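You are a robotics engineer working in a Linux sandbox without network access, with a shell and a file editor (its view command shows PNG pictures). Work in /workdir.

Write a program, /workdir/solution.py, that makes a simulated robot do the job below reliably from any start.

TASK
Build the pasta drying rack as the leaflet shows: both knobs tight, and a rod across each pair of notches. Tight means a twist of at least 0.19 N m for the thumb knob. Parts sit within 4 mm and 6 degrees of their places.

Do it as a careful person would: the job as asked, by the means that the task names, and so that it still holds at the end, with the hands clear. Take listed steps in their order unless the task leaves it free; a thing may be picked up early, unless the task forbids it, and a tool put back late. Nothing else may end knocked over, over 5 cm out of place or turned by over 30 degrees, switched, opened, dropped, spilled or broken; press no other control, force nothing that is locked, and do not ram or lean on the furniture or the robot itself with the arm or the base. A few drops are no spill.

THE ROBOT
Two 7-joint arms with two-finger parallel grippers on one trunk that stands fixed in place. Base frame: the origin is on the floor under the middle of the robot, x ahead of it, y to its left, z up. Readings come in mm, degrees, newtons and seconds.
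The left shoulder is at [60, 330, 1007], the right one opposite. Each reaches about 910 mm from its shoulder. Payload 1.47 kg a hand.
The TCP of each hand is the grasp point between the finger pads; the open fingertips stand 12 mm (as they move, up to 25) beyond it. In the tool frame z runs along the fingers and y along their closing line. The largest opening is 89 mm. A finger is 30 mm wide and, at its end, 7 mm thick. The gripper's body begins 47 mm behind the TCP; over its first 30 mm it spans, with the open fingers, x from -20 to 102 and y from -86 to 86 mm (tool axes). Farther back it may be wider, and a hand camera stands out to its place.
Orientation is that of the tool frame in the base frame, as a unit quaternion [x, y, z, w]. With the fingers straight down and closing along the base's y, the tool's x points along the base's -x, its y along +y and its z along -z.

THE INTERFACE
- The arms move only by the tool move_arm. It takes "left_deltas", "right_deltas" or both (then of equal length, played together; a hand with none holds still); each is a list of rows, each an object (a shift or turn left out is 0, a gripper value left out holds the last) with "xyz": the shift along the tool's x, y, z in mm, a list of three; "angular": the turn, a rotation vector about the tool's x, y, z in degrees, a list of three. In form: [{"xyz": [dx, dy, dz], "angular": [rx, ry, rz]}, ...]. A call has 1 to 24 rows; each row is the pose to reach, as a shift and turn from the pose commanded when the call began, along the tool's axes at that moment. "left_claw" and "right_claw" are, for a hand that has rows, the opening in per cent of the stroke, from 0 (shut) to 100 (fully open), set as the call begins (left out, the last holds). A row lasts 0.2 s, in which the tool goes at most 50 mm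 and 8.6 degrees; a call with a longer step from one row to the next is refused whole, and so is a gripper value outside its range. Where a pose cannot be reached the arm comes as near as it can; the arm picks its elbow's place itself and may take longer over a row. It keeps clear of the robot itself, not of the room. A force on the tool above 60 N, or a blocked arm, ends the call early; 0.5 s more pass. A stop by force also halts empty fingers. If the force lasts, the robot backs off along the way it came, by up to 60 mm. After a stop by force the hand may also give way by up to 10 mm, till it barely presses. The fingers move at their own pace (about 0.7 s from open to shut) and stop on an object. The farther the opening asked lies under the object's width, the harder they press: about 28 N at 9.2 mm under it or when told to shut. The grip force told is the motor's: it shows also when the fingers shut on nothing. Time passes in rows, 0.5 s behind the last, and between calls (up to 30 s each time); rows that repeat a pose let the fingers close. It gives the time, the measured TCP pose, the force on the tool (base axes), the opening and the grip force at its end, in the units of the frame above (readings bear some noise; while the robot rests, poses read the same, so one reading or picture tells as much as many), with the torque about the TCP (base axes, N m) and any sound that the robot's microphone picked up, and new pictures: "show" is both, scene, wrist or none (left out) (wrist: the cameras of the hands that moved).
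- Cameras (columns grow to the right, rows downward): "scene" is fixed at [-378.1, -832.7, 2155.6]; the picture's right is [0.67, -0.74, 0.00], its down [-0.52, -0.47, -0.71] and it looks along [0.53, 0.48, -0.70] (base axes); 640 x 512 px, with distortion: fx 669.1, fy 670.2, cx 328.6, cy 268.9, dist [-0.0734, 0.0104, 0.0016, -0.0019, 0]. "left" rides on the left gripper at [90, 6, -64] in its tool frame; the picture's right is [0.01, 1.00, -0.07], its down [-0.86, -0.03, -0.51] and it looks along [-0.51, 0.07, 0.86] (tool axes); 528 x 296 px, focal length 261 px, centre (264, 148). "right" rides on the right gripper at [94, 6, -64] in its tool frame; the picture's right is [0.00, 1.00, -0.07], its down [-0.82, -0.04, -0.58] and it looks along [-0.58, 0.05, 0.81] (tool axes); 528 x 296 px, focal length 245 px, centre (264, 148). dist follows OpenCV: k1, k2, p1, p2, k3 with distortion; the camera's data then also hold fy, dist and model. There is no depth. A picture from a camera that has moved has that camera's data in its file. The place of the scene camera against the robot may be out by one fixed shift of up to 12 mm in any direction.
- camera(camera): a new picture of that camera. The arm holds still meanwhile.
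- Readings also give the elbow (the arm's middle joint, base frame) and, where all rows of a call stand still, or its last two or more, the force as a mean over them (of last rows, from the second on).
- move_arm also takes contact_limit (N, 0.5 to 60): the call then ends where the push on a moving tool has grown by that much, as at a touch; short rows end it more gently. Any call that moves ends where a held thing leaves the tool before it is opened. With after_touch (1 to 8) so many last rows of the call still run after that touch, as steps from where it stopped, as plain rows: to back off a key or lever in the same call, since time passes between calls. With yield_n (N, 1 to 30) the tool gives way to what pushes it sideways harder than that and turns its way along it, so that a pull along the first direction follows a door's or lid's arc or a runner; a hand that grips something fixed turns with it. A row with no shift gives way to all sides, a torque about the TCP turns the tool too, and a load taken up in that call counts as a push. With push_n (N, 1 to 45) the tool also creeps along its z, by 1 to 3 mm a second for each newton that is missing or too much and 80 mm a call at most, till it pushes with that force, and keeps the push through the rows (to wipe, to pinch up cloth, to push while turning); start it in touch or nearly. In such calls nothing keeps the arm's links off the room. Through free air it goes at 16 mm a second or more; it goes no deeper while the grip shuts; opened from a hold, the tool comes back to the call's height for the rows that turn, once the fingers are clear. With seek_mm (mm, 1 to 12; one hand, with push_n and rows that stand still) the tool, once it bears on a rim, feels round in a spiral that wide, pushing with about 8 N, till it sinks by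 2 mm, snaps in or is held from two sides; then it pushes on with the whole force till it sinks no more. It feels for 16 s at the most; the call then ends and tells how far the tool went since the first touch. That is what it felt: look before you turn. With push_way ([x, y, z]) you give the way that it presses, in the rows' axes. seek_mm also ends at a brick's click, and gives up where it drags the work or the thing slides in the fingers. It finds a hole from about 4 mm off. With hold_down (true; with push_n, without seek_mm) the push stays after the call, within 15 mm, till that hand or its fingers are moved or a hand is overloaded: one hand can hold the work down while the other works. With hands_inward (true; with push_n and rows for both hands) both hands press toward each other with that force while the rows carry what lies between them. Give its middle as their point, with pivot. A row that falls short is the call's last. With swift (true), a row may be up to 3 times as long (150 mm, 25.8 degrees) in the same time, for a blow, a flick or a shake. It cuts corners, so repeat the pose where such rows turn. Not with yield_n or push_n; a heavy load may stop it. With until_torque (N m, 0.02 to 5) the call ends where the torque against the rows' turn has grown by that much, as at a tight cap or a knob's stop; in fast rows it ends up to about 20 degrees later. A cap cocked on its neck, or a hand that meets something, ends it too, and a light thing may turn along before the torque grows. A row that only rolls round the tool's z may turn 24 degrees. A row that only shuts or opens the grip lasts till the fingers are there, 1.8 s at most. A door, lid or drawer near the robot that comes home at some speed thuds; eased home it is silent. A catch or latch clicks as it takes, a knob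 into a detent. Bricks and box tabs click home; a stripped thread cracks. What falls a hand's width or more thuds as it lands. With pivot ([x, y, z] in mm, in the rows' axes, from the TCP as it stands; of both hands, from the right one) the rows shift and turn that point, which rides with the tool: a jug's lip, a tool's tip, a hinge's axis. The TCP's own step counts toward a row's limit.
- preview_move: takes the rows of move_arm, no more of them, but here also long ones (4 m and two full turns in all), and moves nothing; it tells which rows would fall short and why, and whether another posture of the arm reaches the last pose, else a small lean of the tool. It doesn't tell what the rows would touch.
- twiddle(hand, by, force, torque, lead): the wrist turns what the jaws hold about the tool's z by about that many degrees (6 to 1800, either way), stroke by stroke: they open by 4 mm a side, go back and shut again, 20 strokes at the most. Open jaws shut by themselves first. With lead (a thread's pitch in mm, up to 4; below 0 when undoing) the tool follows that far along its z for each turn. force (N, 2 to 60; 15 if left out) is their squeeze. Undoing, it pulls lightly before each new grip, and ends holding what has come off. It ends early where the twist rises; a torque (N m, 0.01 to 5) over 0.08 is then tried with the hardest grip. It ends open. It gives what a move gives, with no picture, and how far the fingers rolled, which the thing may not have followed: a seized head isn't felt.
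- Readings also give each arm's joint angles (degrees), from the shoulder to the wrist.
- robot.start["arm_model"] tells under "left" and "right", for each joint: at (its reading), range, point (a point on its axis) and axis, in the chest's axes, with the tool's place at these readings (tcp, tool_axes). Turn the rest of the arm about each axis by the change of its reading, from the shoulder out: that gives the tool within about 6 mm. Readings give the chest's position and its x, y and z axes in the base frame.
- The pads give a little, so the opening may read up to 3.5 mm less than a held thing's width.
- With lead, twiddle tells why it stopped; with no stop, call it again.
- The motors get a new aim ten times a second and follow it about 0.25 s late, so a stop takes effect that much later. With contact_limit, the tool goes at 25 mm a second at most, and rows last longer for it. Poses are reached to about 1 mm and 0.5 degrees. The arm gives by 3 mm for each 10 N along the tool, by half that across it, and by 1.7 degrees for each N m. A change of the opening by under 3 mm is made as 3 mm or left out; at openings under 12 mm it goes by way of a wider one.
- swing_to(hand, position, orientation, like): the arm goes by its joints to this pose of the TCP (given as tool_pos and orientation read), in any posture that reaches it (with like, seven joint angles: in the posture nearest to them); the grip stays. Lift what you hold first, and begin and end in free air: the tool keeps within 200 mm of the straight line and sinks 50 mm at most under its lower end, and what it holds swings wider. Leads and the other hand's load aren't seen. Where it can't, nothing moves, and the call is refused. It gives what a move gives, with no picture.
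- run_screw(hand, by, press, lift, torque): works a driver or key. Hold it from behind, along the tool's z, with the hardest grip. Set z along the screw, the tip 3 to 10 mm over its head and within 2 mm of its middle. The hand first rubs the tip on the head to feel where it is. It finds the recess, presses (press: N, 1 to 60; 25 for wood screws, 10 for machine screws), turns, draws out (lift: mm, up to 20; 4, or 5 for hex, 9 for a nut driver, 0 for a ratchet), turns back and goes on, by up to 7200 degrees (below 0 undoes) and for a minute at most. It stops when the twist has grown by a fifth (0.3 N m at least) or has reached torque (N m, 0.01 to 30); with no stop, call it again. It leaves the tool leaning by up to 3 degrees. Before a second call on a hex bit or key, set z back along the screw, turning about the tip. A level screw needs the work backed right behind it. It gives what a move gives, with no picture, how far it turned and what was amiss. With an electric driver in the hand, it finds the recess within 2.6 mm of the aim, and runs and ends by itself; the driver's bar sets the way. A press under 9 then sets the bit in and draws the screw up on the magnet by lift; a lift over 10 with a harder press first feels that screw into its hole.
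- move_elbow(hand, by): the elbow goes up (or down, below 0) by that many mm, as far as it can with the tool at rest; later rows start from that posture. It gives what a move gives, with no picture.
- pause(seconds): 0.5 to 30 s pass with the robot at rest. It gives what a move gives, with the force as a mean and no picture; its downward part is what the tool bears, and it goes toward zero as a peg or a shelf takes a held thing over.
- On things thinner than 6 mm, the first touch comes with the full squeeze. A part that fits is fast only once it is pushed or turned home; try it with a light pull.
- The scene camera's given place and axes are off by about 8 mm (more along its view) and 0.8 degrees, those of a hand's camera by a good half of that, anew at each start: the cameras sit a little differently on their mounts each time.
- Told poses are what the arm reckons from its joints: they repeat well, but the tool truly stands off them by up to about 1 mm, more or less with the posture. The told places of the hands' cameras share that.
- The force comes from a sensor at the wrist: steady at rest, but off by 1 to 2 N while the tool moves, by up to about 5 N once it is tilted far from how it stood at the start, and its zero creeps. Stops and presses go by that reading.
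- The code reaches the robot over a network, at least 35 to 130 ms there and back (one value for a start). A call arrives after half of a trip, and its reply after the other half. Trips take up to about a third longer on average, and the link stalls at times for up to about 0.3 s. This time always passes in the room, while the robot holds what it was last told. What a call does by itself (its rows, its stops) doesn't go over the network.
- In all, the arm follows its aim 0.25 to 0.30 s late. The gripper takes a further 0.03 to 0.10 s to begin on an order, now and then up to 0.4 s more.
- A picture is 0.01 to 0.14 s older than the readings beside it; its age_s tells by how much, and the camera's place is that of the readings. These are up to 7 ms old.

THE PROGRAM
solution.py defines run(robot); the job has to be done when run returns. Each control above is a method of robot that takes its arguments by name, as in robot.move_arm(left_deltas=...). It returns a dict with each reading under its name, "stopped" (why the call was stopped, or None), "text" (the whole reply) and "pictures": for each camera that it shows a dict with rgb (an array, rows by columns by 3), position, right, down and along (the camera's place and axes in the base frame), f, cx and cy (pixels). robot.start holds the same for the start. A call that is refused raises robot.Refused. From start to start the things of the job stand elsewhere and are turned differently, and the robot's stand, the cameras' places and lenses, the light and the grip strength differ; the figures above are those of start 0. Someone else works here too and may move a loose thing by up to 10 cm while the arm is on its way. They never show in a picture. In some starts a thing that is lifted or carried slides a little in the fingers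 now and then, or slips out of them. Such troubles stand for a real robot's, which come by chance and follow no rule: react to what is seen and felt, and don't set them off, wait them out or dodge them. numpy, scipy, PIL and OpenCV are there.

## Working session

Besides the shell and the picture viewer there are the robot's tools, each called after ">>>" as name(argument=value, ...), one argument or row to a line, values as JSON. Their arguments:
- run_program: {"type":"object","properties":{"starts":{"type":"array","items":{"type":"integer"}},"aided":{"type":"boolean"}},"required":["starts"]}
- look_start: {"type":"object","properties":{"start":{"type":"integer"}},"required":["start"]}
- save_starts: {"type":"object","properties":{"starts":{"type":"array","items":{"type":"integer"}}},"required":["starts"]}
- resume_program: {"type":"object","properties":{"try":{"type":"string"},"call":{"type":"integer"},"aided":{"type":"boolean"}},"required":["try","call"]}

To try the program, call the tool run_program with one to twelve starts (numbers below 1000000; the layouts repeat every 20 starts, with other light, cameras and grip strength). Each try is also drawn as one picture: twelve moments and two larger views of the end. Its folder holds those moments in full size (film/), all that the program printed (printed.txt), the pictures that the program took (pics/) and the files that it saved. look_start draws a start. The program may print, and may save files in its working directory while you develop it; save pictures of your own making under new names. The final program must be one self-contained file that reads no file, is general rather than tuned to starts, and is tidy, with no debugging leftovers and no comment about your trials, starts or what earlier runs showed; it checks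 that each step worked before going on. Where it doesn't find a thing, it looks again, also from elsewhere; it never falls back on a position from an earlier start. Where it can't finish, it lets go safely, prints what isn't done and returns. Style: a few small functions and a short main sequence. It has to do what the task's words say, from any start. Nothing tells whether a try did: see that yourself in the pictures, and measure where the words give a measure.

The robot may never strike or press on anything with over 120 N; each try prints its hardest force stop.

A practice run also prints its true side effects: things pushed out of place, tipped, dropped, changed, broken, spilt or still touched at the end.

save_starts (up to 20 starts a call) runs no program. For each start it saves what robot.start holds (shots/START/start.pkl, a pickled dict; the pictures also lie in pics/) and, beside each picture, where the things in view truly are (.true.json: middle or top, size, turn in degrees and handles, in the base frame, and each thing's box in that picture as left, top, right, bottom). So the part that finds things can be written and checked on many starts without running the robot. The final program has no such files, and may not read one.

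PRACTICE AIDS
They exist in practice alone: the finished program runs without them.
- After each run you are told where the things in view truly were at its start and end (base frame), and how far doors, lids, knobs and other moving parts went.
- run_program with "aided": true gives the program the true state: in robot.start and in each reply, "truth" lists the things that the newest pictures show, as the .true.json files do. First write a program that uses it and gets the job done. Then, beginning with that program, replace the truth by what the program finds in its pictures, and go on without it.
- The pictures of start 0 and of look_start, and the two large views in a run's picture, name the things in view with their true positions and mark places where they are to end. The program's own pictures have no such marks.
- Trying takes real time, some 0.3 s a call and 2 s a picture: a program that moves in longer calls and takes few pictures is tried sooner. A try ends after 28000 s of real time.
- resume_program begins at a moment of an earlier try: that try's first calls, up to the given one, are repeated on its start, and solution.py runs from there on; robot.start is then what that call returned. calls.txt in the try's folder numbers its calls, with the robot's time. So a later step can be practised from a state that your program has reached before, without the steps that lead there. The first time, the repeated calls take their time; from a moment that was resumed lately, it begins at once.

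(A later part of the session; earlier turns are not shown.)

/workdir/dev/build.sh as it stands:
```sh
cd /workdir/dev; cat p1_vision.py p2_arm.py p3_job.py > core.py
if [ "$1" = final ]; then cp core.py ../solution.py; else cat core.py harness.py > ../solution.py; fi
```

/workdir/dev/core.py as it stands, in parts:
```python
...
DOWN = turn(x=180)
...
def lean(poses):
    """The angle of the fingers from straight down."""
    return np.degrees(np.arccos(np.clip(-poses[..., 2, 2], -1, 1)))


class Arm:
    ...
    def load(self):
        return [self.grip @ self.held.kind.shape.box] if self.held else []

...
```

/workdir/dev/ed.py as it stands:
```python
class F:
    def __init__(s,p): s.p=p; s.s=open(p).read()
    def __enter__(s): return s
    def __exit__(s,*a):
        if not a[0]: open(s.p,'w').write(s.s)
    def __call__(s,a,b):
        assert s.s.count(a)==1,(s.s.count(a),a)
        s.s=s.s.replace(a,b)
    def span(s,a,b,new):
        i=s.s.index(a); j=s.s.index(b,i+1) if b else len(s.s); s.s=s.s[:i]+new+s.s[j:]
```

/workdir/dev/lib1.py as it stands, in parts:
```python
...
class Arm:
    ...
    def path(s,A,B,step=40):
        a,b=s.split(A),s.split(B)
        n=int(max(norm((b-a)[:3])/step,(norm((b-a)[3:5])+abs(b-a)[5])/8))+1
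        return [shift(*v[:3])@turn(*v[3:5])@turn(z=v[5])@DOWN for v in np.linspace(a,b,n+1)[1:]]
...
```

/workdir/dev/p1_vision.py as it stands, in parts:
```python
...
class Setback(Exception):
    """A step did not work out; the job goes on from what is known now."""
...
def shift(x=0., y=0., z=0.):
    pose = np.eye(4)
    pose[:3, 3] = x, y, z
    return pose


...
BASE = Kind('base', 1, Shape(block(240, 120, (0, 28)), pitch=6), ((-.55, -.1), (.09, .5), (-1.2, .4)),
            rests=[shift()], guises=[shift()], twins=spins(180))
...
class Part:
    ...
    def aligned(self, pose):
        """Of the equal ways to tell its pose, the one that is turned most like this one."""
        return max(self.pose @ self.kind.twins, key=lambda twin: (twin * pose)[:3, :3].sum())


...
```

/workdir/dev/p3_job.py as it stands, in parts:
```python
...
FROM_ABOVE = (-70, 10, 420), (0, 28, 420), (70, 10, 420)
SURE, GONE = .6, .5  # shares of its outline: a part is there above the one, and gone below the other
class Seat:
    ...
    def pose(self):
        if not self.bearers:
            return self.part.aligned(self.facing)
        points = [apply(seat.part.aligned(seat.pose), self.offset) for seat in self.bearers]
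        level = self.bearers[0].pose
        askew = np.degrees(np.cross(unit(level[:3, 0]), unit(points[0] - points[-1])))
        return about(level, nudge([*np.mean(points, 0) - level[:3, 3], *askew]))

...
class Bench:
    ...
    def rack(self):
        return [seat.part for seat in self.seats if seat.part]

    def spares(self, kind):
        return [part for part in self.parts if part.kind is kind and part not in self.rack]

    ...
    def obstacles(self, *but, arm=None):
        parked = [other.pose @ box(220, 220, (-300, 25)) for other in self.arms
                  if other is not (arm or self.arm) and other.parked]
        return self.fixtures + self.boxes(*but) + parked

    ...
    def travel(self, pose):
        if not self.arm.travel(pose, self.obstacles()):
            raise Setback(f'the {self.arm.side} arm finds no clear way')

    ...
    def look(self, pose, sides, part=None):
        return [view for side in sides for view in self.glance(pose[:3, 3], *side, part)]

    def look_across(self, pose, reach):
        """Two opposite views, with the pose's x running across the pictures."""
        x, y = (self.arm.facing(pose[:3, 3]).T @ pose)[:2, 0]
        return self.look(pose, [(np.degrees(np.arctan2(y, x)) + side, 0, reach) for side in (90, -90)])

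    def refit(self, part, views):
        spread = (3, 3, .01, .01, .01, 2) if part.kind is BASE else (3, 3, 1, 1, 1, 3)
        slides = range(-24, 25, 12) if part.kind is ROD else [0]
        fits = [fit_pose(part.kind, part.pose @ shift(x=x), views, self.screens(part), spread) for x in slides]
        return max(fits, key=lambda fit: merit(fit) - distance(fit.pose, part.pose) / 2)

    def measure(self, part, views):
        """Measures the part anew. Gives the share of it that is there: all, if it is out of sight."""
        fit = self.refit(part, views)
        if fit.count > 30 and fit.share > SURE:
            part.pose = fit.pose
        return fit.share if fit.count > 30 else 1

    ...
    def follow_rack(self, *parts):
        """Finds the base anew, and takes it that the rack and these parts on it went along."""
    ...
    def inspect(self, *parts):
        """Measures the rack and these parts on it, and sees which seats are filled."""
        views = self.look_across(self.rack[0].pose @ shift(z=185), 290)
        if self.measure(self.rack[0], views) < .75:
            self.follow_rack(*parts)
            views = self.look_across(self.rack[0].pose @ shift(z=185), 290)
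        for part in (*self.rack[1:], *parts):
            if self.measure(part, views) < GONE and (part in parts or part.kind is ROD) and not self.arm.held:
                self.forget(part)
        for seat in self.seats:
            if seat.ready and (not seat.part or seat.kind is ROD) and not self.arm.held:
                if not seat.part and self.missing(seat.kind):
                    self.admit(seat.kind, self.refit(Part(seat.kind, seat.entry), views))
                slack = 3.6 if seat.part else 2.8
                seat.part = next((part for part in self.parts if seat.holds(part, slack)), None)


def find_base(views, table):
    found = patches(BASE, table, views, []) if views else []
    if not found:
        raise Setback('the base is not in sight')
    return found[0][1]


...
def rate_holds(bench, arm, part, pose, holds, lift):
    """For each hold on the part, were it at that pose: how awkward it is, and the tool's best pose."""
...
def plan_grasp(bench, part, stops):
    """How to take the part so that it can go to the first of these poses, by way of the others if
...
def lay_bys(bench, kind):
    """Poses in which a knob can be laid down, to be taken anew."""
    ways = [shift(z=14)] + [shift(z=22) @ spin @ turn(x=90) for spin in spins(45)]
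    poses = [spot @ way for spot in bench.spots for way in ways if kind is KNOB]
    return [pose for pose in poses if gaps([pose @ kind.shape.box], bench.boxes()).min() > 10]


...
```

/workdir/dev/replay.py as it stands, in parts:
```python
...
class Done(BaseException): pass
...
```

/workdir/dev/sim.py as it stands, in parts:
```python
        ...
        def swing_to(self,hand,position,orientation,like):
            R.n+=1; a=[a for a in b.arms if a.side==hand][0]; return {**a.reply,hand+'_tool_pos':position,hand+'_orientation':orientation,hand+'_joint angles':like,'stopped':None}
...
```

```bash
cd /workdir/dev && cat > refs.py <<'E'
import sys,pickle,glob,numpy as np
f=lambda x:np.round(x).astype(int).tolist()
for p in sorted(glob.glob(f'../runs/{sys.argv[1]}*')):
    try: s,log=pickle.load(open(p+'/log.pkl','rb'))
    except Exception: continue
    last=s
    for i,(n,k,r,_) in enumerate(log,1):
        if isinstance(r,str):
            h=k.get('hand')
            if h: print(p[8:],i,h[0],f(last[h+'_tool_pos']),f(last[h+'_joint angles']),'->',f(k['position']),f(k['like']),r[:25])
        else: last=r
E
python3 refs.py 01[1-6] | head -40
```

```text
012_start53 111 l [337, -111, 1068] [59, -3, 2, 108, -11, 62, -59] -> [110, -264, 1100] [91, 9, 0, 91, -19, 63, -93] it found no way there; no
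012_start53 112 l [337, -111, 1068] [59, -3, 2, 108, -11, 62, -59] -> [87, -253, 1037] [93, 7, 0, 103, -22, 54, -87] it found no way there; no
012_start53 114 l [273, -233, 1008] [72, 9, 3, 108, -29, 43, -61] -> [113, -318, 929] [87, 20, 0, 109, -47, 23, -62] it found no way there; no
012_start53 115 l [273, -233, 1008] [72, 9, 3, 108, -29, 43, -61] -> [96, -261, 973] [90, 17, 0, 98, -14, 57, -120] it found no way there; no
012_start53 116 l [273, -233, 1008] [72, 9, 3, 108, -29, 43, -61] -> [114, -277, 944] [90, 20, 0, 99, -21, 51, -63] it found no way there; no
012_start53 117 l [273, -233, 1008] [72, 9, 3, 108, -29, 43, -61] -> [118, -329, 887] [87, 28, 0, 102, -27, 28, -107] it found no way there; no
012_start53 118 l [273, -233, 1008] [72, 9, 3, 108, -29, 43, -61] -> [87, -301, 951] [90, 15, 0, 112, -45, 26, -62] it found no way there; no
012_start53 119 l [273, -233, 1008] [72, 9, 3, 108, -29, 43, -61] -> [59, -239, 950] [95, 10, 0, 114, -27, 43, -77] it found no way there; no
012_start53 120 l [273, -233, 1008] [72, 9, 3, 108, -29, 43, -61] -> [92, -278, 974] [92, 19, 0, 96, -21, 56, -63] it found no way there; no
012_start53 121 l [273, -233, 1008] [72, 9, 3, 108, -29, 43, -61] -> [97, -308, 910] [89, 22, 0, 107, -28, 30, -105] it found no way there; no
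012_start53 122 l [273, -233, 1008] [72, 9, 3, 108, -29, 43, -61] -> [73, -242, 1010] [93, 12, 0, 98, -14, 62, -119] it found no way there; no
012_start53 123 l [273, -233, 1008] [72, 9, 3, 108, -29, 43, -61] -> [117, -331, 887] [88, 28, 0, 103, -40, 28, -44] it found no way there; no
012_start53 124 l [273, -233, 1008] [72, 9, 3, 108, -29, 43, -61] -> [55, -280, 978] [94, 10, 0, 115, -44, 31, -61] it found no way there; no
012_start53 125 l [273, -233, 1008] [72, 9, 3, 108, -29, 43, -61] -> [26, -223, 989] [100, 5, 0, 113, -26, 50, -76] it found no way there; no
012_start53 126 l [273, -233, 1008] [72, 9, 3, 108, -29, 43, -61] -> [126, -317, 884] [84, 25, 0, 110, -20, 17, -140] it found no way there; no
012_start53 127 l [273, -233, 1008] [72, 9, 3, 108, -29, 43, -61] -> [92, -324, 914] [91, 24, 0, 103, -38, 32, -44] it found no way there; no
012_start53 128 l [273, -233, 1008] [72, 9, 3, 108, -29, 43, -61] -> [69, -280, 940] [92, 15, 0, 112, -28, 33, -103] it found no way there; no
012_start53 129 l [273, -233, 1008] [72, 9, 3, 108, -29, 43, -61] -> [45, -220, 1054] [97, 7, 0, 97, -14, 69, -117] it found no way there; no
012_start53 130 l [273, -233, 1008] [72, 9, 3, 108, -29, 43, -61] -> [117, -357, 875] [86, 32, 0, 100, -19, 20, -140] it found no way there; no
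012_start53 131 l [273, -233, 1008] [72, 9, 3, 108, -29, 43, -61] -> [16, -254, 1011] [100, 4, 0, 116, -42, 37, -60] it found no way there; no
012_start53 132 l [273, -233, 1008] [72, 9, 3, 108, -29, 43, -61] -> [126, -340, 893] [87, 30, 0, 95, -26, 36, -33] it found no way there; no
012_start53 133 l [273, -233, 1008] [72, 9, 3, 108, -29, 43, -61] -> [200, -277, 985] [80, 11, 1, 112, -49, 32, -36] it found no way there; no
012_start53 134 l [273, -233, 1008] [72, 9, 3, 108, -29, 43, -61] -> [60, -235, 1069] [97, -1, 0, 111, -29, 49, -52] it found no way there; no
012_start53 135 l [273, -233, 1008] [72, 9, 3, 108, -29, 43, -61] -> [194, -296, 955] [80, 17, 1, 110, -51, 29, -60] it found no way there; no
012_start53 136 l [273, -233, 1008] [72, 9, 3, 108, -29, 43, -61] -> [37, -248, 975] [96, 7, 0, 116, -27, 38, -101] it found no way there; no
012_start53 137 l [273, -233, 1008] [72, 9, 3, 108, -29, 43, -61] -> [100, -262, 976] [90, 10, 0, 110, -24, 42, -33] it found no way there; no
012_start53 141 l [101, -136, 1039] [83, -21, 2, 137, 2, 37, -15] -> [67, -251, 1030] [89, -2, 0, 126, 30, 19, 32] it found no way there; no
012_start53 142 l [101, -136, 1039] [83, -21, 2, 137, 2, 37, -15] -> [109, -235, 991] [85, 1, 1, 123, -9, 29, -76] it found no way there; no
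012_start53 143 l [101, -136, 1039] [83, -21, 2, 137, 2, 37, -15] -> [138, -277, 985] [84, 9, 1, 115, -26, 27, -9] it found no way there; no
012_start53 144 l [101, -136, 1039] [83, -21, 2, 137, 2, 37, -15] -> [92, -238, 1029] [86, 3, 1, 111, -3, 46, -81] it found no way there; no
012_start53 145 l [101, -136, 1039] [83, -21, 2, 137, 2, 37, -15] -> [112, -211, 1014] [86, -5, 1, 126, -23, 32, -12] it found no way there; no
012_start53 146 l [101, -136, 1039] [83, -21, 2, 137, 2, 37, -15] -> [70, -262, 1024] [91, 5, 1, 110, -15, 41, -30] it found no way there; no
012_start53 147 l [101, -136, 1039] [83, -21, 2, 137, 2, 37, -15] -> [105, -189, 1008] [86, -9, 1, 131, -22, 31, -29] it found no way there; no
012_start53 148 l [101, -136, 1039] [83, -21, 2, 137, 2, 37, -15] -> [124, -269, 994] [85, 6, 1, 117, -24, 29, -10] it found no way there; no
012_start53 149 l [101, -136, 1039] [83, -21, 2, 137, 2, 37, -15] -> [94, -245, 1024] [88, 3, 1, 113, -10, 42, -24] it found no way there; no
012_start53 150 l [101, -136, 1039] [83, -21, 2, 137, 2, 37, -15] -> [57, -261, 990] [91, 3, 1, 128, 35, 9, 65] it found no way there; no
012_start53 151 l [101, -136, 1039] [83, -21, 2, 137, 2, 37, -15] -> [74, -276, 935] [90, 12, 0, 118, -22, 23, -134] it found no way there; no
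012_start53 152 l [101, -136, 1039] [83, -21, 2, 137, 2, 37, -15] -> [83, -235, 1002] [90, 0, 1, 122, -32, 32, -11] it found no way there; no
012_start53 153 l [101, -136, 1039] [83, -21, 2, 137, 2, 37, -15] -> [107, -260, 1007] [87, 4, 1, 117, -22, 31, -11] it found no way there; no
012_start53 154 l [101, -136, 1039] [83, -21, 2, 137, 2, 37, -15] -> [79, -247, 1048] [89, 2, 1, 109, -10, 46, -24] it found no way there; noTraceback (most recent call last):
  File "/workdir/dev/refs.py", line 10, in <module>
    if h: print(p[8:],i,h[0],f(last[h+'_tool_pos']),f(last[h+'_joint angles']),'->',f(k['position']),f(k['like']),r[:25])
                               ~~~~^^^^^^^^^^^^^^^
KeyError: 'left_tool_pos'
```

```bash
cd /workdir/dev && sed -i "s/        else: last=r/        elif 'left_tool_pos' in r: last=r/" refs.py && python3 refs.py 01[1-6] | grep -v start53 | head -20
```

```text
016_start20 372 r [754, -354, 1048] [-2, 44, 0, 43, 0, 84, 85] -> [757, -79, 984] [22, 51, 0, 43, -6, 72, -64] it found no way there; no
016_start20 373 r [754, -354, 1048] [-2, 44, 0, 43, 0, 84, 85] -> [757, -79, 984] [22, 51, 0, 43, -6, 72, -64] it found no way there; no
016_start20 497 r [624, -77, 1112] [22, 43, 6, 31, -4, 107, -147] -> [666, -77, 1117] [23, 27, 0, 60, 0, 78, 30] it found no way there; no
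016_start20 498 r [624, -77, 1112] [22, 43, 6, 31, -4, 107, -147] -> [676, -81, 1156] [22, 37, 0, 38, 0, 90, 30] it found no way there; no
016_start20 720 r [759, -79, 988] [19, 49, 2, 46, -4, 70, -65] -> [693, -101, 1224] [22, 30, 0, 42, -6, 82, 115] it found no way there; no
016_start20 721 r [759, -79, 988] [19, 49, 2, 46, -4, 70, -65] -> [693, -101, 1224] [22, 30, 0, 42, -6, 82, 115] it found no way there; no
016_start20 1028 r [755, -79, 988] [23, 49, -4, 46, -2, 70, 115] -> [691, -101, 1224] [22, 31, 0, 41, -7, 82, -64] it found no way there; no
```

```bash
cd /workdir/dev && cat > t6.py <<'E'
import sys,pickle,glob,numpy as np
f=lambda x:np.round(x).astype(int).tolist()
import collections
C=collections.Counter()
for p in sorted(glob.glob(f'../runs/01[1-6]*')):
    try: s,log=pickle.load(open(p+'/log.pkl','rb'))
    except Exception: continue
    last=s
    for i,(n,k,r,_) in enumerate(log,1):
        if n=='swing_to':
            h=k['hand']; d=abs(last[h+'_joint angles'][6]-k['like'][6])
            if '53' not in p: C[h,int(d//30)*30,isinstance(r,str)]+=1
            if not isinstance(r,str):
                e=np.abs(np.subtract(r[h+'_joint angles'],k['like'])).max()
                if e>15: print(p[8:],i,h,f(k['like']),f(r[h+'_joint angles']))
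        if not isinstance(r,str) and 'left_tool_pos' in r: last=r
print(sorted(C.items()))
E
python3 t6.py | tail -20
```

```text
011_start2 135 left [40, -1, 0, 104, 0, 77, 29] [12, -1, 28, 104, 0, 76, 29]
011_start2 136 left [40, 1, 0, 115, 0, 64, 29] [12, 1, 28, 115, 0, 64, 30]
011_start2 142 left [32, 0, 0, 93, 0, 87, -57] [8, 0, 23, 93, 0, 87, -57]
011_start2 288 left [40, -1, 0, 101, 0, 79, 25] [20, 0, 19, 101, 0, 80, 25]
011_start2 298 left [40, -1, 0, 102, 0, 79, 25] [19, -1, 20, 102, 0, 79, 24]
011_start2 307 left [32, 0, 0, 93, 0, 87, -57] [16, 0, 16, 93, 0, 87, -57]
011_start3 128 left [-12, 0, 0, 114, 0, 67, -16] [11, 0, -23, 114, 0, 67, -16]
011_start3 285 left [46, 1, 0, 102, 0, 77, 1] [25, 1, 21, 102, 0, 76, 1]
011_start3 295 left [46, 1, 0, 102, 0, 76, 1] [22, 2, 24, 102, 0, 76, 1]
012_start27 254 left [40, 3, 0, 104, 0, 74, -53] [25, 3, 15, 104, -1, 74, -52]
012_start27 278 left [41, 3, 0, 97, 0, 80, -50] [21, 3, 20, 97, -1, 80, -49]
012_start53 525 left [-28, -2, 0, 140, 1, 43, -14] [-13, -2, -15, 140, 0, 43, -14]
[(('left', 0, False), 690), (('left', 30, False), 426), (('left', 60, False), 159), (('left', 90, False), 81), (('left', 120, False), 18), (('left', 150, False), 83), (('left', 180, False), 26), (('left', 210, False), 4), (('left', 240, False), 1), (('right', 0, False), 443), (('right', 30, False), 358), (('right', 60, False), 175), (('right', 90, False), 79), (('right', 120, False), 23), (('right', 120, True), 2), (('right', 150, False), 87), (('right', 150, True), 3), (('right', 180, False), 40), (('right', 180, True), 2), (('right', 240, False), 4), (('right', 270, False), 2)]
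```

```bash
cd /workdir/dev && sed -n '368,374p' ../runs/016_start20/calls.txt | cut -c1-250; python3 - <<'E'
import pickle
s,log=pickle.load(open('../runs/016_start20/log.pkl','rb'))
print(log[371][1]); print(log[370][1])
E
```

```text
368 959.1 s camera
369 961.0 s move_arm
370 962.4 s move_arm
371 964.4 s swing_to
372 966.1 s swing_to
373 966.1 s camera
374 967.8 s move_arm
{'hand': 'right', 'position': [757.4393035582697, -78.59333586619293, 984.0664770723737], 'like': [21.531833360673716, 51.21795203436552, 0.0, 42.5522373590356, -5.97212672924433, 72.39732578317498, -63.63389675614727], 'orientation': [0.7233854465719787, 0.6779307338920587, 0.09417398649570477, 0.09085524750910332]}
{'hand': 'right', 'position': [753.9807276339632, -354.76149913613403, 1049.1142375686898], 'like': [-1.852074356875203, 44.42893440423496, 0.0, 41.65980016126389, -0.536252583615906, 84.51413652789208, 85.365844298376], 'orientation': [0.7216097854830253, -0.6873896119961892, 0.06460857591827888, -0.050995791323230615]}
```

```bash
cd /workdir/dev && cat core.py > ../solution.py && cat >> ../solution.py <<'E'

def run(robot):
    np.set_printoptions(precision=0,suppress=True)
    arm=Arm(robot,'right') if False else None
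    A=dict(hand='right',position=[753.98,-354.76,1049.1],like=[-1.85,44.4,0,41.66,-.54,84.5,85.37],orientation=[0.72161,-0.68739,0.0646,-0.051])
    B=dict(hand='right',position=[757.44,-78.59,984.07],like=[21.53,51.2,0,42.55,-5.97,72.4,-63.63],orientation=[0.723385,0.67793,0.094174,0.090855])
    def rolled(K,d):
        K=dict(K); K['like']=K['like'][:6]+[K['like'][6]+d]
        for s in (1,):
            K['orientation']=(Rotation.from_quat(K['orientation'])*Rotation.from_euler('z',s*d,degrees=True)).as_quat().tolist()
        return K
    def go(n,K):
        try: r=robot.swing_to(**K); print(n,'ok',np.array(r['right_joint angles'])); return 1
        except robot.Refused as e: print(n,'refused')
    go('B',B) and go('A',A)
    for d in (149,110,75,40,20):
        if go(f'B+{d}',rolled(B,d)):
            go(' then B',B); go(' B+d',rolled(B,d)); go(' A',A)
E
```

```text
(no output)
```

>>> resume_program(
  try="016_start20",
  call=371,
)

```text
start 20: the program ran to its end; ended at 973 s after 12 calls; force stops 0; side effects: pasta rod is still touched; picture: runs/017_start20/film.png
truly, at the start (base frame, mm): green marble base middle [663.0, -67.0, 750.0], turned -91.0 degrees; rack post middle [679.0, 317.0, 847.0], turned -89.0 degrees; notched crossbar middle [497.0, 232.0, 755.0], turned -86.0 degrees; rack post middle [688.0, 195.0, 847.0], turned -86.0 degrees; notched crossbar middle [556.0, 236.0, 755.0], turned -86.0 degrees; drying rod middle [556.0, -364.0, 760.0], turned -177.0 degrees; drying rod middle [595.0, -362.0, 760.0], turned -177.0 degrees; drying rod middle [635.0, -360.0, 760.0], turned -177.0 degrees; drying rod middle [675.0, -358.0, 760.0], turned -177.0 degrees; drying rod middle [713.0, -357.0, 760.0],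 turned 3.0 degrees; drying rod middle [753.0, -355.0, 760.0], turned 3.0 degrees; thumb knob middle [711.0, 348.0, 754.0], turned 105.0 degrees; thumb knob middle [643.0, 353.0, 754.0], turned 165.0 degrees; blue drying mat middle [598.0, 240.0, 748.0], turned -86.0 degrees; purple drying mat middle [654.0, -359.0, 747.0], turned -87.0 degrees
truly, at the end (base frame, mm): green marble base middle [668.0, -67.0, 750.0], turned -98.0 degrees; rack post middle [680.0, 24.0, 849.0], turned -99.0 degrees; notched crossbar middle [680.0, 24.0, 929.0], turned -11.0 degrees; rack post middle [655.0, -158.0, 849.0], turned -8.0 degrees; notched crossbar middle [655.0, -157.0, 929.0], turned 172.0 degrees; drying rod middle [556.0, -364.0, 760.0], turned -177.0 degrees; drying rod middle [595.0, -362.0, 760.0], turned -177.0 degrees; drying rod middle [635.0, -360.0, 760.0], turned -177.0 degrees; drying rod middle [675.0, -358.0, 760.0], turned -177.0 degrees; drying rod middle [713.0, -357.0, 760.0], turned 3.0 degrees; drying rod middle [756.0, -355.0, 1035.0], turned 0.0 degrees; thumb knob middle [680.0, 24.0, 951.0], turned -114.0 degrees; thumb knob middle [655.0, -158.0, 951.0], turned 51.0 degrees; purple drying mat middle [654.0, -359.0, 747.0], turned -87.0 degrees; pasta rack leaflet middle [920.0, -92.0, 866.0], turned -90.0 degrees
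B refused
B+149 ok [21. 51.  2. 43. -7. 72. 86.]
 then B refused
 B+d ok [21. 51.  2. 43. -7. 72. 86.]
 A ok [-1. 44. -2. 42.  1. 84. 85.]
B+110 ok [21. 51.  1. 42. -7. 72. 47.]
 then B refused
 B+d ok [21. 52.  1. 42. -7. 73. 47.]
 A ok [-2. 44. -1. 41.  0. 85. 85.]
B+75 refused
B+40 refused
B+20 refused
```

View /workdir/runs/017_start20/film.png

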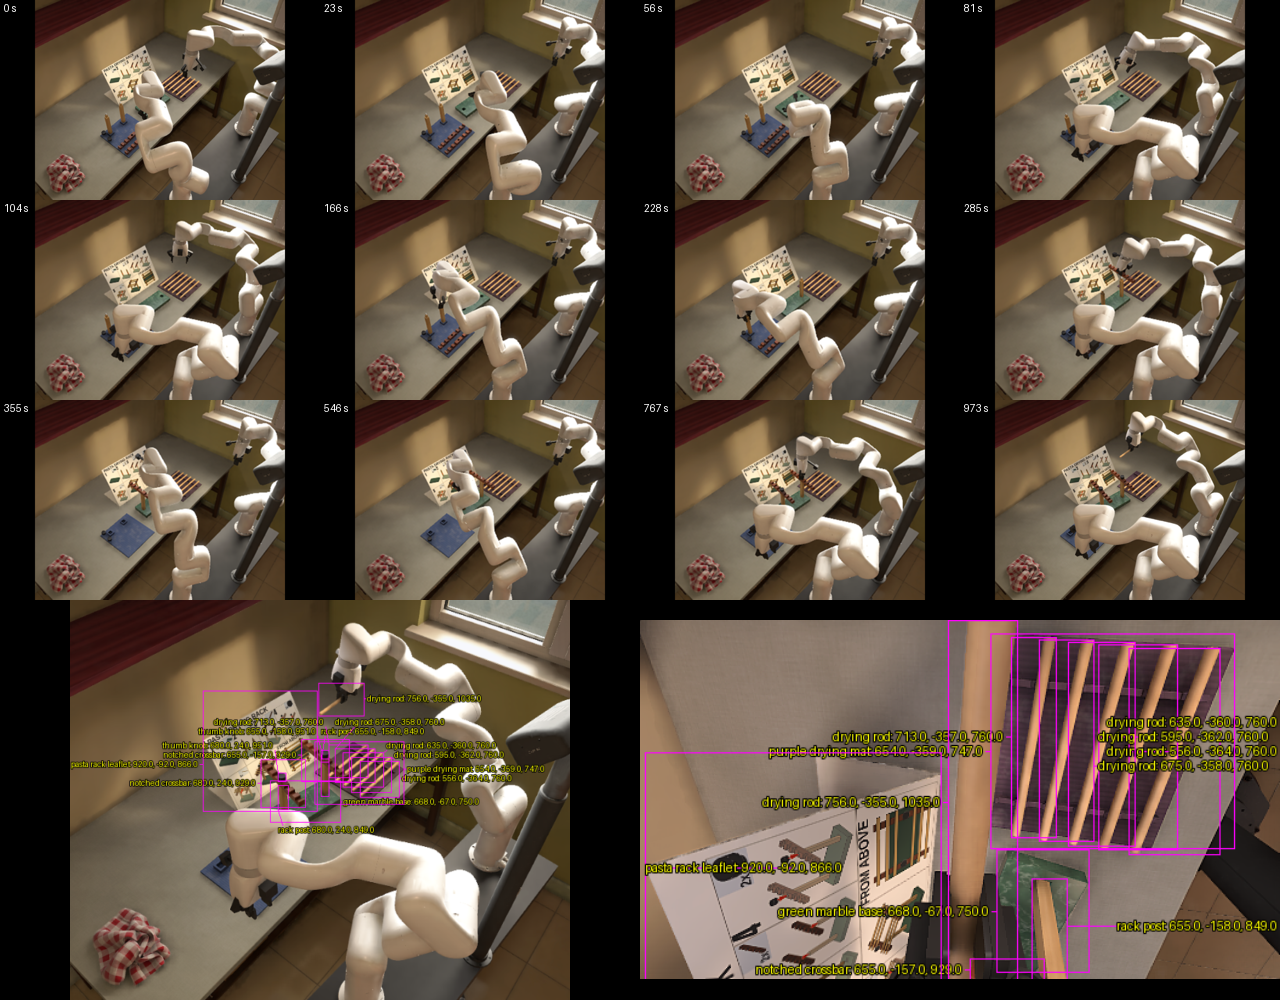

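```bash
cd /workdir/dev && python3 - <<'E'
from ed import F
with F('p3_job.py') as r:
    r('''        if not self.arm.travel(pose, self.obstacles()):
            raise Setback(f'the {self.arm.side} arm finds no clear way')
''','''        arm, obstacles = self.arm, self.obstacles()
        if not (arm.travel(pose, obstacles) or arm.travel(arm.home, obstacles) and arm.travel(pose, obstacles)):
            raise Setback(f'the {arm.side} arm finds no clear way')
''')
    r('''    def follow_rack(self, *parts):
        """Finds the base anew, and takes it that the rack and these parts on it went along."""
        base = self.rack[0]
        views = self.look(base.pose, FROM_ABOVE)
        moved = Part(BASE, find_base(views, self.table))
        if self.measure(moved, views) < SURE:
            raise Setback('the base does not show clearly')
        change = moved.aligned(base.pose) @ inv(base.pose)
        for part in (*self.rack, *parts):
            part.pose = change @ part.pose

    def inspect(self, *parts):
        """Measures the rack and these parts on it, and sees which seats are filled."""
        views = self.look_across(self.rack[0].pose @ shift(z=185), 290)
        if self.measure(self.rack[0], views) < .75:
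            self.follow_rack(*parts)
            views = self.look_across(self.rack[0].pose @ shift(z=185), 290)
''','''    def follow_base(self, pose, views, least, parts):
        """Tells whether that share of the base shows near the pose. If so, the rack and these parts went along."""
        base = self.rack[0]
        fit = self.refit(base, views, pose)
        if fit.count > 30 and fit.share > least:
            change = Part(BASE, fit.pose).aligned(base.pose) @ inv(base.pose)
            for part in (*self.rack, *parts):
                part.pose = change @ part.pose
        return fit.count > 30 and fit.share > least

    def inspect(self, *parts):
        """Measures the rack and these parts on it, and sees which seats are filled."""
        base = self.rack[0]
        views = self.look_across(base.pose @ shift(z=185), 290)
        if not self.follow_base(base.pose, views, .75, parts):
            views = self.look(base.pose, FROM_ABOVE)
            if not self.follow_base(find_base(views, self.table), views, SURE, parts):
                raise Setback('the base does not show clearly')
            views = self.look_across(base.pose @ shift(z=185), 290)
''')
E
timeout 550 python3 replay.py 016_start28 -v 2>&1 | cut -c1-200 | uniq | head -40
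```

```text
34 admit post True 0.91/1291 e[ 0.3  0.7 -0.3] y11 t0
34 admit post True 0.90/1809 e[ 0.2  0.3 -0.2] y-85 t0
80 admit post True 0.89/2431 e[ 0.2  0.3 -0.2] y-85 t0
80 admit post True 0.87/1511 e[ 0.1  0.8 -0.4] y11 t0
80 admit crossbar True 0.83/7492 e[1.3 0.2 0.8] y-85 t0
80 admit crossbar True 0.85/7762 e[0.9 0.5 0.8] y-85 t0
80 admit rod True 0.94/2180 e[-0.   1.   1.7] y-162 t90
80 admit rod True 0.90/2126 e[0.5 1.3 1.6] y-162 t90
80 admit rod True 0.93/2083 e[0.1 1.  1.8] y-162 t90
80 admit rod True 0.92/2214 e[0.6 1.1 1.2] y-162 t90
80 admit rod True 0.85/1994 e[0.7 1.  1.3] y18 t90
80 admit rod True 0.77/1733 e[0.  1.6 0.7] y18 t90
94 admit knob True 0.90/357 e[ 0.5  0.5 -0.5] y-143 t0
103 admit knob True 0.85/476 e[0.4 0.2 0.1] y-177 t180
103 pick post left [650.2 359.4 910.3] e[ 0.2  0.3 -0.2] y-85 t0
116 set_in post left lean0 slip [-0.4 -0.  -1.4] 0.1 e[0.  0.7 0.1] y-80 t1 pecks [0.2]
123 seat 1 post True [-0.   0.3 -1.2] [ 0.1 -0.1  0.1]
123 pick post left [639.2 482.7 910. ] e[ 0.1  0.8 -0.4] y11 t0
137 set_in post left lean0 slip [-1.4 -0.   0.9] -0.5 e[-0.8 -0.9 -1.1] y10 t1 pecks [-2.]
144 seat 2 post True [ 0.  -0.  -1.9] [-0.1 -0.1 -0.1]
144 >> Setback: there is no knob that can be taken.
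144 pick crossbar left [515.9 399.5 758.8] e[0.9 0.5 0.8] y-85 t0
149 cros 1v 0.98/330 d1.4 e[-0.1  0.1 -0.1] y-85 t0
152 cros 2v 0.94/522 d0.7 e[-0.1  0.2  0.6] y-85 t0
161 set_in crossbar left lean0 slip [ 0.9 -0.  -4.1] 0.3 e[-0.4 -0.9  0.1] y100 t1 pecks [4.1]
168 cros 2v 0.89/914 d4.6 e[0.2 0.2 0.2] y100 t0
168 seat 3 crossbar True [1.1 0.1 0.2] [0.2 0.6 0.1]
168 pick crossbar left [456.3 394.2 758.8] e[1.3 0.2 0.8] y-85 t0
174 cros 1v 0.97/330 d0.9 e[0.8 0.  0.1] y-85 t0
177 cros 2v 0.96/520 d0.5 e[0.8 0.1 0.6] y-85 t0
185 set_in crossbar left lean0 slip [-0.7 -0.  -0. ] 0.1 e[ 0.5 -0.2  0.5] y100 t0 pecks [0.9]
192 cros 2v 0.89/908 d0.2 e[0.2 0.1 0.1] y100 t0 | cros 2v 0.90/925 d1.4 e[-0.7 -0.2 -0. ] y100 t0
192 seat 4 crossbar True [-0.6  0.8  0.6] [ 0.  -0.4  0. ]
192 pick knob left [593.4 289.4 760.7] e[ 0.5  0.5 -0.5] y-143 t0
210 set_in knob left lean15 slip [ 1.  -0.   0.2] 0.3 e[-0.5 -0.5 -0.7] y-135 t2 pecks [ 4.8 -0.8]
218 cros 2v 0.88/890 d0.2 e[ 0.4  0.1 -0.1] y100 t0 | cros 2v 0.89/838 d0.5 e[-0.4  0.5 -0. ] y100 t0
218 seat 5 knob True [-0.2 -0.   4.7] [0.  0.4 0.2]
227 twiddle ['fingers rolled: 1090.0']
237 STOP twiddle the twist at the wrist rose to the torque asked for
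237 twiddle ['fingers rolled: 860.0', 'stopped: the twist at the wrist rose to the torque asked for']
```

```bash
cd /workdir/dev && cat ed.py && python3 - <<'E'
s=open('p3_job.py').read()
a=s.index('    def follow_base('); b=s.index('        for part in (*self.rack[1:], *parts):\n            if self.measure(part, views) < GONE')
s=s[:a]+'''    def follow_rack(self, parts):
        """Measures the base, and takes it that the rack and these parts on it went along. Gives views of them."""
        base, before = self.rack[0], self.rack[0].pose
        views = self.look_across(before @ shift(z=185), 290)
        if self.measure(base, views) < .75:
            views, above = [], self.look(before, FROM_ABOVE)
            base.pose = Part(BASE, find_base(above, self.table)).aligned(before)
            if self.measure(base, above) < SURE:
                base.pose = before
                raise Setback('the base does not show clearly')
        for part in (*self.rack[1:], *parts):
            part.pose = base.pose @ inv(before) @ part.pose
        return views or self.look_across(base.pose @ shift(z=185), 290)

    def inspect(self, *parts):
        """Measures the rack and these parts on it, and sees which seats are filled."""
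        views = self.follow_rack(parts)
'''+s[b:]
open('p3_job.py','w').write(s)
E
sh build.sh; cat t4.py t5.py | head -60
```

```text
class F:
    def __init__(s,p): s.p=p; s.s=open(p).read()
    def __enter__(s): return s
    def __exit__(s,*a):
        if not a[0]: open(s.p,'w').write(s.s)
    def __call__(s,a,b):
        assert s.s.count(a)==1,(s.s.count(a),a)
        s.s=s.s.replace(a,b)
    def span(s,a,b,new):
        i=s.s.index(a); j=s.s.index(b,i+1) if b else len(s.s); s.s=s.s[:i]+new+s.s[j:]
"""Offline planner test on true layouts: no vision, no contact."""
from core import *
import core,pickle,json,sys,time
np.set_printoptions(precision=0,suppress=True,linewidth=200)
import os; PAD=float(os.environ.get('PAD',6))
def truth(s):
    th={}
    for k in (s,s+20):
      for c in ('scene','left','right'):
        for t in json.load(open(f'../shots/{k}/pics/000_{c}.true.json'))['things']:
            if all(u['name']!=t['name'] or norm(np.subtract(u['centre'],t['centre']))>20 for u in th.values()): th[len(th)]=t
    return list(th.values())
for s in map(int,sys.argv[1:]):
    class R:
        start=pickle.load(open(f'../shots/{s}/start.pkl','rb')); n=0; Refused=KeyError
        def swing_to(self,hand,position,orientation,like):
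            R.n+=1; a=[a for a in b.arms if a.side==hand][0]; return {**a.reply,hand+'_tool_pos':position,hand+'_orientation':orientation,hand+'_joint angles':like,'stopped':None}
    b=Bench(R()); T=truth(s); g=lambda n:[t for t in T if n in t['name']]; t=g('base')[0]; sc=grow(t['size'][0]/240)
    b.table=shift(z=t['foot_top_z'][0])@sc; base=Part(BASE,shift(*t['centre'][:2])@b.table@turn(z=t['yaw'])); b.parts=[base]; b.seats=rack_seats(base,b.arms[1])
    lf=(g('leaf') or [v for k,v in json.load(open('leaf.json')).items() if int(k)==s] or [dict(centre=[t['centre'][0]+255,t['centre'][1]+60],yaw=-90,size=[0,195])])[0]
    b.fixtures=[rigid(b.table)@box((200,1200),2000,(-50,0)),shift(*lf['centre'][:2],b.table[2,3])@turn(z=lf['yaw'])@shift(y=-lf['size'][1]/2)@turn(x=60)@box(500,(-20,330),(-150,PAD))]
    for k in KINDS[1:]:
        for t in g(k.name):
            P=shift(*t['centre'])@sc@turn(z=t['yaw']+90*(k in(BAR,ROD)))
            if k is KNOB: P=shift(*t['centre'])@sc@turn(y=t['tilt'])
            b.parts.append(Part(k,P@shift(*-k.shape.box[:3,3])))
            if k is POST: b.fixtures.append(b.parts[-1].pose@box(38,38,(-158,-140)))
    raise SystemExit
    def jump(P,w):
        a=b.arm; a.reply={**a.reply,a.side+'_tool_pos':P[:3,3],a.side+'_orientation':Rotation.from_matrix(P[:3,:3]).as_quat(),a.side+'_joint angles':a.solve([P])[0],a.side+'_gripper_width':w}
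    o=[]
    def pick(b,part,hold):
        a=b.arm; w=part.kind.width*b.size; jump(a.pose,w+2*part.kind.play); P=part.pose@hold; n=R.n; b.travel(a.backed(P)); a.held,a.hold,a.slip=part,hold,np.eye(4); b.forget(part); jump(shift(z=part.kind.lift)@P,w)
        h=inv(hold); o.append('%s%s%d'%(a.side[0].upper(),part.kind.name[0],lean(P)+.5)+(str(h[:3,3].round().astype(int)).replace('  ',' ') if abs(h[2,3]-25+part.kind.pads[0][1])>1 or abs(h[0,3])>1 else ''))
    def place(b,pose,seat=None):
        a=b.arm; part=a.held; (c,),(P,)=rate_holds(b,a,part,pose,a.hold[None],part.kind.lift); b.travel(shift(z=part.kind.lift)@P); part.pose=pose; a.held=None; b.parts.append(part); jump(a.backed(P),a.opening+10); o[-1]+='>%d'%(lean(P)+.5)+'*'*(not seat)
        if not seat: b.parts.append(part); part.pose=shift(z=-8*(pose[2,2]<.5))@pose
        return part
    core.pick,core.place=pick,place
    def tighten(b,seat):
        hold=grow(1/b.size)@DOWN@shift(z=-18); o.append('t'+''.join(a.side[0] for a in b.arms if np.isfinite(rate_holds(b,a,seat.part,seat.part.pose,hold[None],0)[0][0]))); seat.loose=False; seat.part.pose=seat.pose
    core.tighten=tighten; Arm.picture=lambda s:1
    def meas(s,part,views):
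        if len(views)<2 and (part.kind is BASE or part not in s.rack): o.append('V%d'%len(views))
        return 1
    Bench.measure=meas; Bench.search=lambda s,k:0
    for a in b.arms: b.arm=a; jump(a.home,40)
    b.arm=b.arms[0]; t0=time.time(); b.spots=mat_spots(b); prepare(b); persist(b,build)
    print(s,' '.join(o).replace('0>0',''),R.n,'%.0fs'%(time.time()-t0),[b.missing(k) for k in KINDS if b.missing(k)] or '')
import sys; sys.argv=['',8]
try: exec(open('t4.py').read())
except SystemExit: pass
k=[p for p in b.parts if p.kind is KNOB and p.pose[2,2]<0][0]; b.spots=mat_spots(b); a=b.arms[0]
b.parts=[p for p in b.parts if p.kind is not POST]
for s in b.seats[1:3]: s.part=Part(s.kind,s.pose); b.parts.append(s.part)
hand=hand_boxes(k.width+10); obs=b.obstacles(k)+[underlay(b,KNOB,k.pose)]
np.set_printoptions(precision=0)
for pitch in (-135,-120):
    h=shift(z=-3)@grow(1/b.size)@DOWN@turn(y=pitch)@shift(10,0,3-fingertip(k.width))
    print(pitch,[int(min(999,rate_holds(b,a,k,k.pose@turn(z=z),h[None],28)[0][0])) for z in range(0,15,3)],'layby',[int(min(999,rate_holds(b,a,k,P,h[None],28)[0][0])) for P in lay_bys(b,KNOB)])
```

View /workdir/shots/28/pics/000_scene.png

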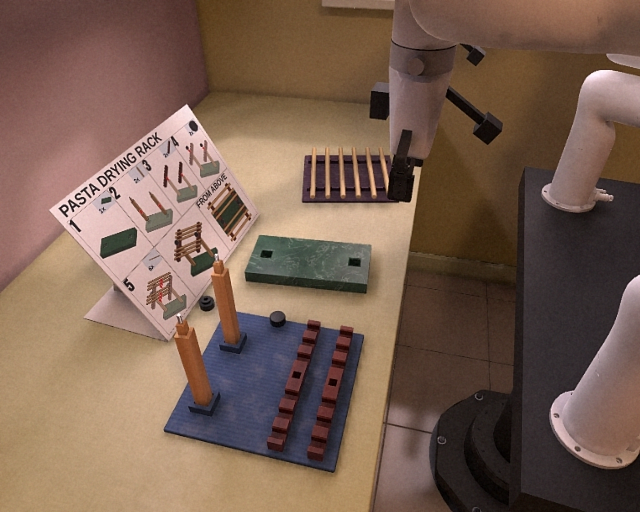

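```bash
cd /workdir/dev && python3 - <<'E'
from ed import F
with F('p3_job.py') as r:
    r("ways = [shift(z=14)] + [","ways = [shift(z=14), shift(z=7) @ DOWN] + [")
E
sh build.sh; cat > t7.py <<'E'
import replay,pickle,sys,numpy as np
M,R=replay.load('016_start28',True); R.stop=144
got={}
g=M.turn_knobs
def tk(b): got['b']=b; raise replay.Done('x')
M.turn_knobs=tk
try: M.run(R)
except replay.Done as e: print(e,R.i)
b=got['b']
pickle.dump(dict(fix=b.fixtures,parts=[(p.kind.name,p.pose) for p in b.parts],table=b.table,spots=b.spots),open('b28.pkl','wb'))
k=[p for p in b.spares(M.KNOB) if p.pose[2,2]<0][0]; goal=b.rack[0].pose@M.shift(z=216)
for _ in range(4):
    stops=[goal,*M.lay_bys(b,M.KNOB)]
    plan=M.plan_grasp(b,k,stops)
    if not plan: print('none'); break
    arm,hold,tool,stop=plan
    print(arm.side,'lean',M.lean(tool).round(),M.inv(hold)[:3,3],stop,len(stops),stops[stop][:3,3],stops[stop][:3,2], M.lean(M.rate_holds(b,arm,k,stops[stop],hold[None],28)[1][0]).round())
    if not stop: break
    k.pose=stops[stop]
E
python3 t7.py
```

```text
x 144
left lean 1.0 [-10.    0.   23.8] 12 21 [577.6 441.1 754.7] [ 0. -0. -1.] 0.0
left lean 60.0 [-12.7   0.   22.3] 9 11 [583.1 379.5 770.2] [-1.  0.  0.] 30.0
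left lean 15.0 [-0.  -0.  16.7] 0 11 [591.1 118.6 963. ] [-0. -0.  1.] 75.0
```

>>> save_starts(
  starts=[48,68,88,108,128,148,42,62,45,65,67,87,44,64,49,69,56,76,73,93],
)

```text
shots/48: start.pkl, pics/000_scene.true.json, pics/000_right.true.json, pics/000_left.true.json
shots/68: start.pkl, pics/000_scene.true.json, pics/000_right.true.json, pics/000_left.true.json
shots/88: start.pkl, pics/000_scene.true.json, pics/000_right.true.json, pics/000_left.true.json
shots/108: start.pkl, pics/000_scene.true.json, pics/000_right.true.json, pics/000_left.true.json
shots/128: start.pkl, pics/000_scene.true.json, pics/000_right.true.json, pics/000_left.true.json
shots/148: start.pkl, pics/000_scene.true.json, pics/000_right.true.json, pics/000_left.true.json
shots/42: start.pkl, pics/000_scene.true.json, pics/000_right.true.json, pics/000_left.true.json
shots/62: start.pkl, pics/000_scene.true.json, pics/000_right.true.json, pics/000_left.true.json
shots/45: start.pkl, pics/000_scene.true.json, pics/000_right.true.json, pics/000_left.true.json
shots/65: start.pkl, pics/000_scene.true.json, pics/000_right.true.json, pics/000_left.true.json
shots/67: start.pkl, pics/000_scene.true.json, pics/000_right.true.json, pics/000_left.true.json
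shots/87: start.pkl, pics/000_scene.true.json, pics/000_right.true.json, pics/000_left.true.json
shots/44: start.pkl, pics/000_scene.true.json, pics/000_right.true.json, pics/000_left.true.json
shots/64: start.pkl, pics/000_scene.true.json, pics/000_right.true.json, pics/000_left.true.json
shots/49: start.pkl, pics/000_scene.true.json, pics/000_right.true.json, pics/000_left.true.json
shots/69: start.pkl, pics/000_scene.true.json, pics/000_right.true.json, pics/000_left.true.json
shots/56: start.pkl, pics/000_scene.true.json, pics/000_right.true.json, pics/000_left.true.json
shots/76: start.pkl, pics/000_scene.true.json, pics/000_right.true.json, pics/000_left.true.json
shots/73: start.pkl, pics/000_scene.true.json, pics/000_right.true.json, pics/000_left.true.json
shots/93: start.pkl, pics/000_scene.true.json, pics/000_right.true.json, pics/000_left.true.json
```

```bash
cd /workdir/dev && cat > kn.py <<'E'
import json,glob,os
S=sorted((int(os.path.basename(p)) for p in glob.glob('../shots/*')),key=lambda s:(s%20,s))
last=None
for s in S:
    th={}
    for c in ('scene','left','right'):
        for t in json.load(open(f'../shots/{s}/pics/000_{c}.true.json'))['things']:
            if 'knob' in t['name'] and (t['tilt']>3): th[tuple(map(int,t['centre'][:2]))]=t['tilt']
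    if th or s>=40: print(s,th,end=' | ')
E
python3 kn.py
```

```text
2 {(509, 569): 86} | 22 {(510, 560): 86} | 42 {(515, 559): 86} | 62 {(509, 569): 86} | 4 {(578, 217): 7} | 24 {(577, 217): 6} | 44 {(578, 217): 6} | 64 {(577, 217): 6} | 5 {(555, 272): 86} | 25 {(554, 280): 86} | 45 {(556, 280): 86} | 65 {(553, 288): 86} | 7 {(697, 327): 86} | 27 {(700, 339): 89} | 67 {(699, 337): 86} | 87 {(699, 337): 86} | 8 {(752, 287): 180} | 28 {(744, 285): 180} | 48 {(743, 286): 180} | 68 {(751, 286): 180} | 88 {(751, 287): 180} | 108 {(748, 286): 180} | 128 {(742, 286): 180} | 148 {(752, 287): 180} | 9 {(554, 222): 6} | 29 {(554, 221): 6} | 49 {(554, 221): 6} | 69 {(554, 222): 6} | 73 {} | 93 {} | 56 {} | 76 {} | 
```

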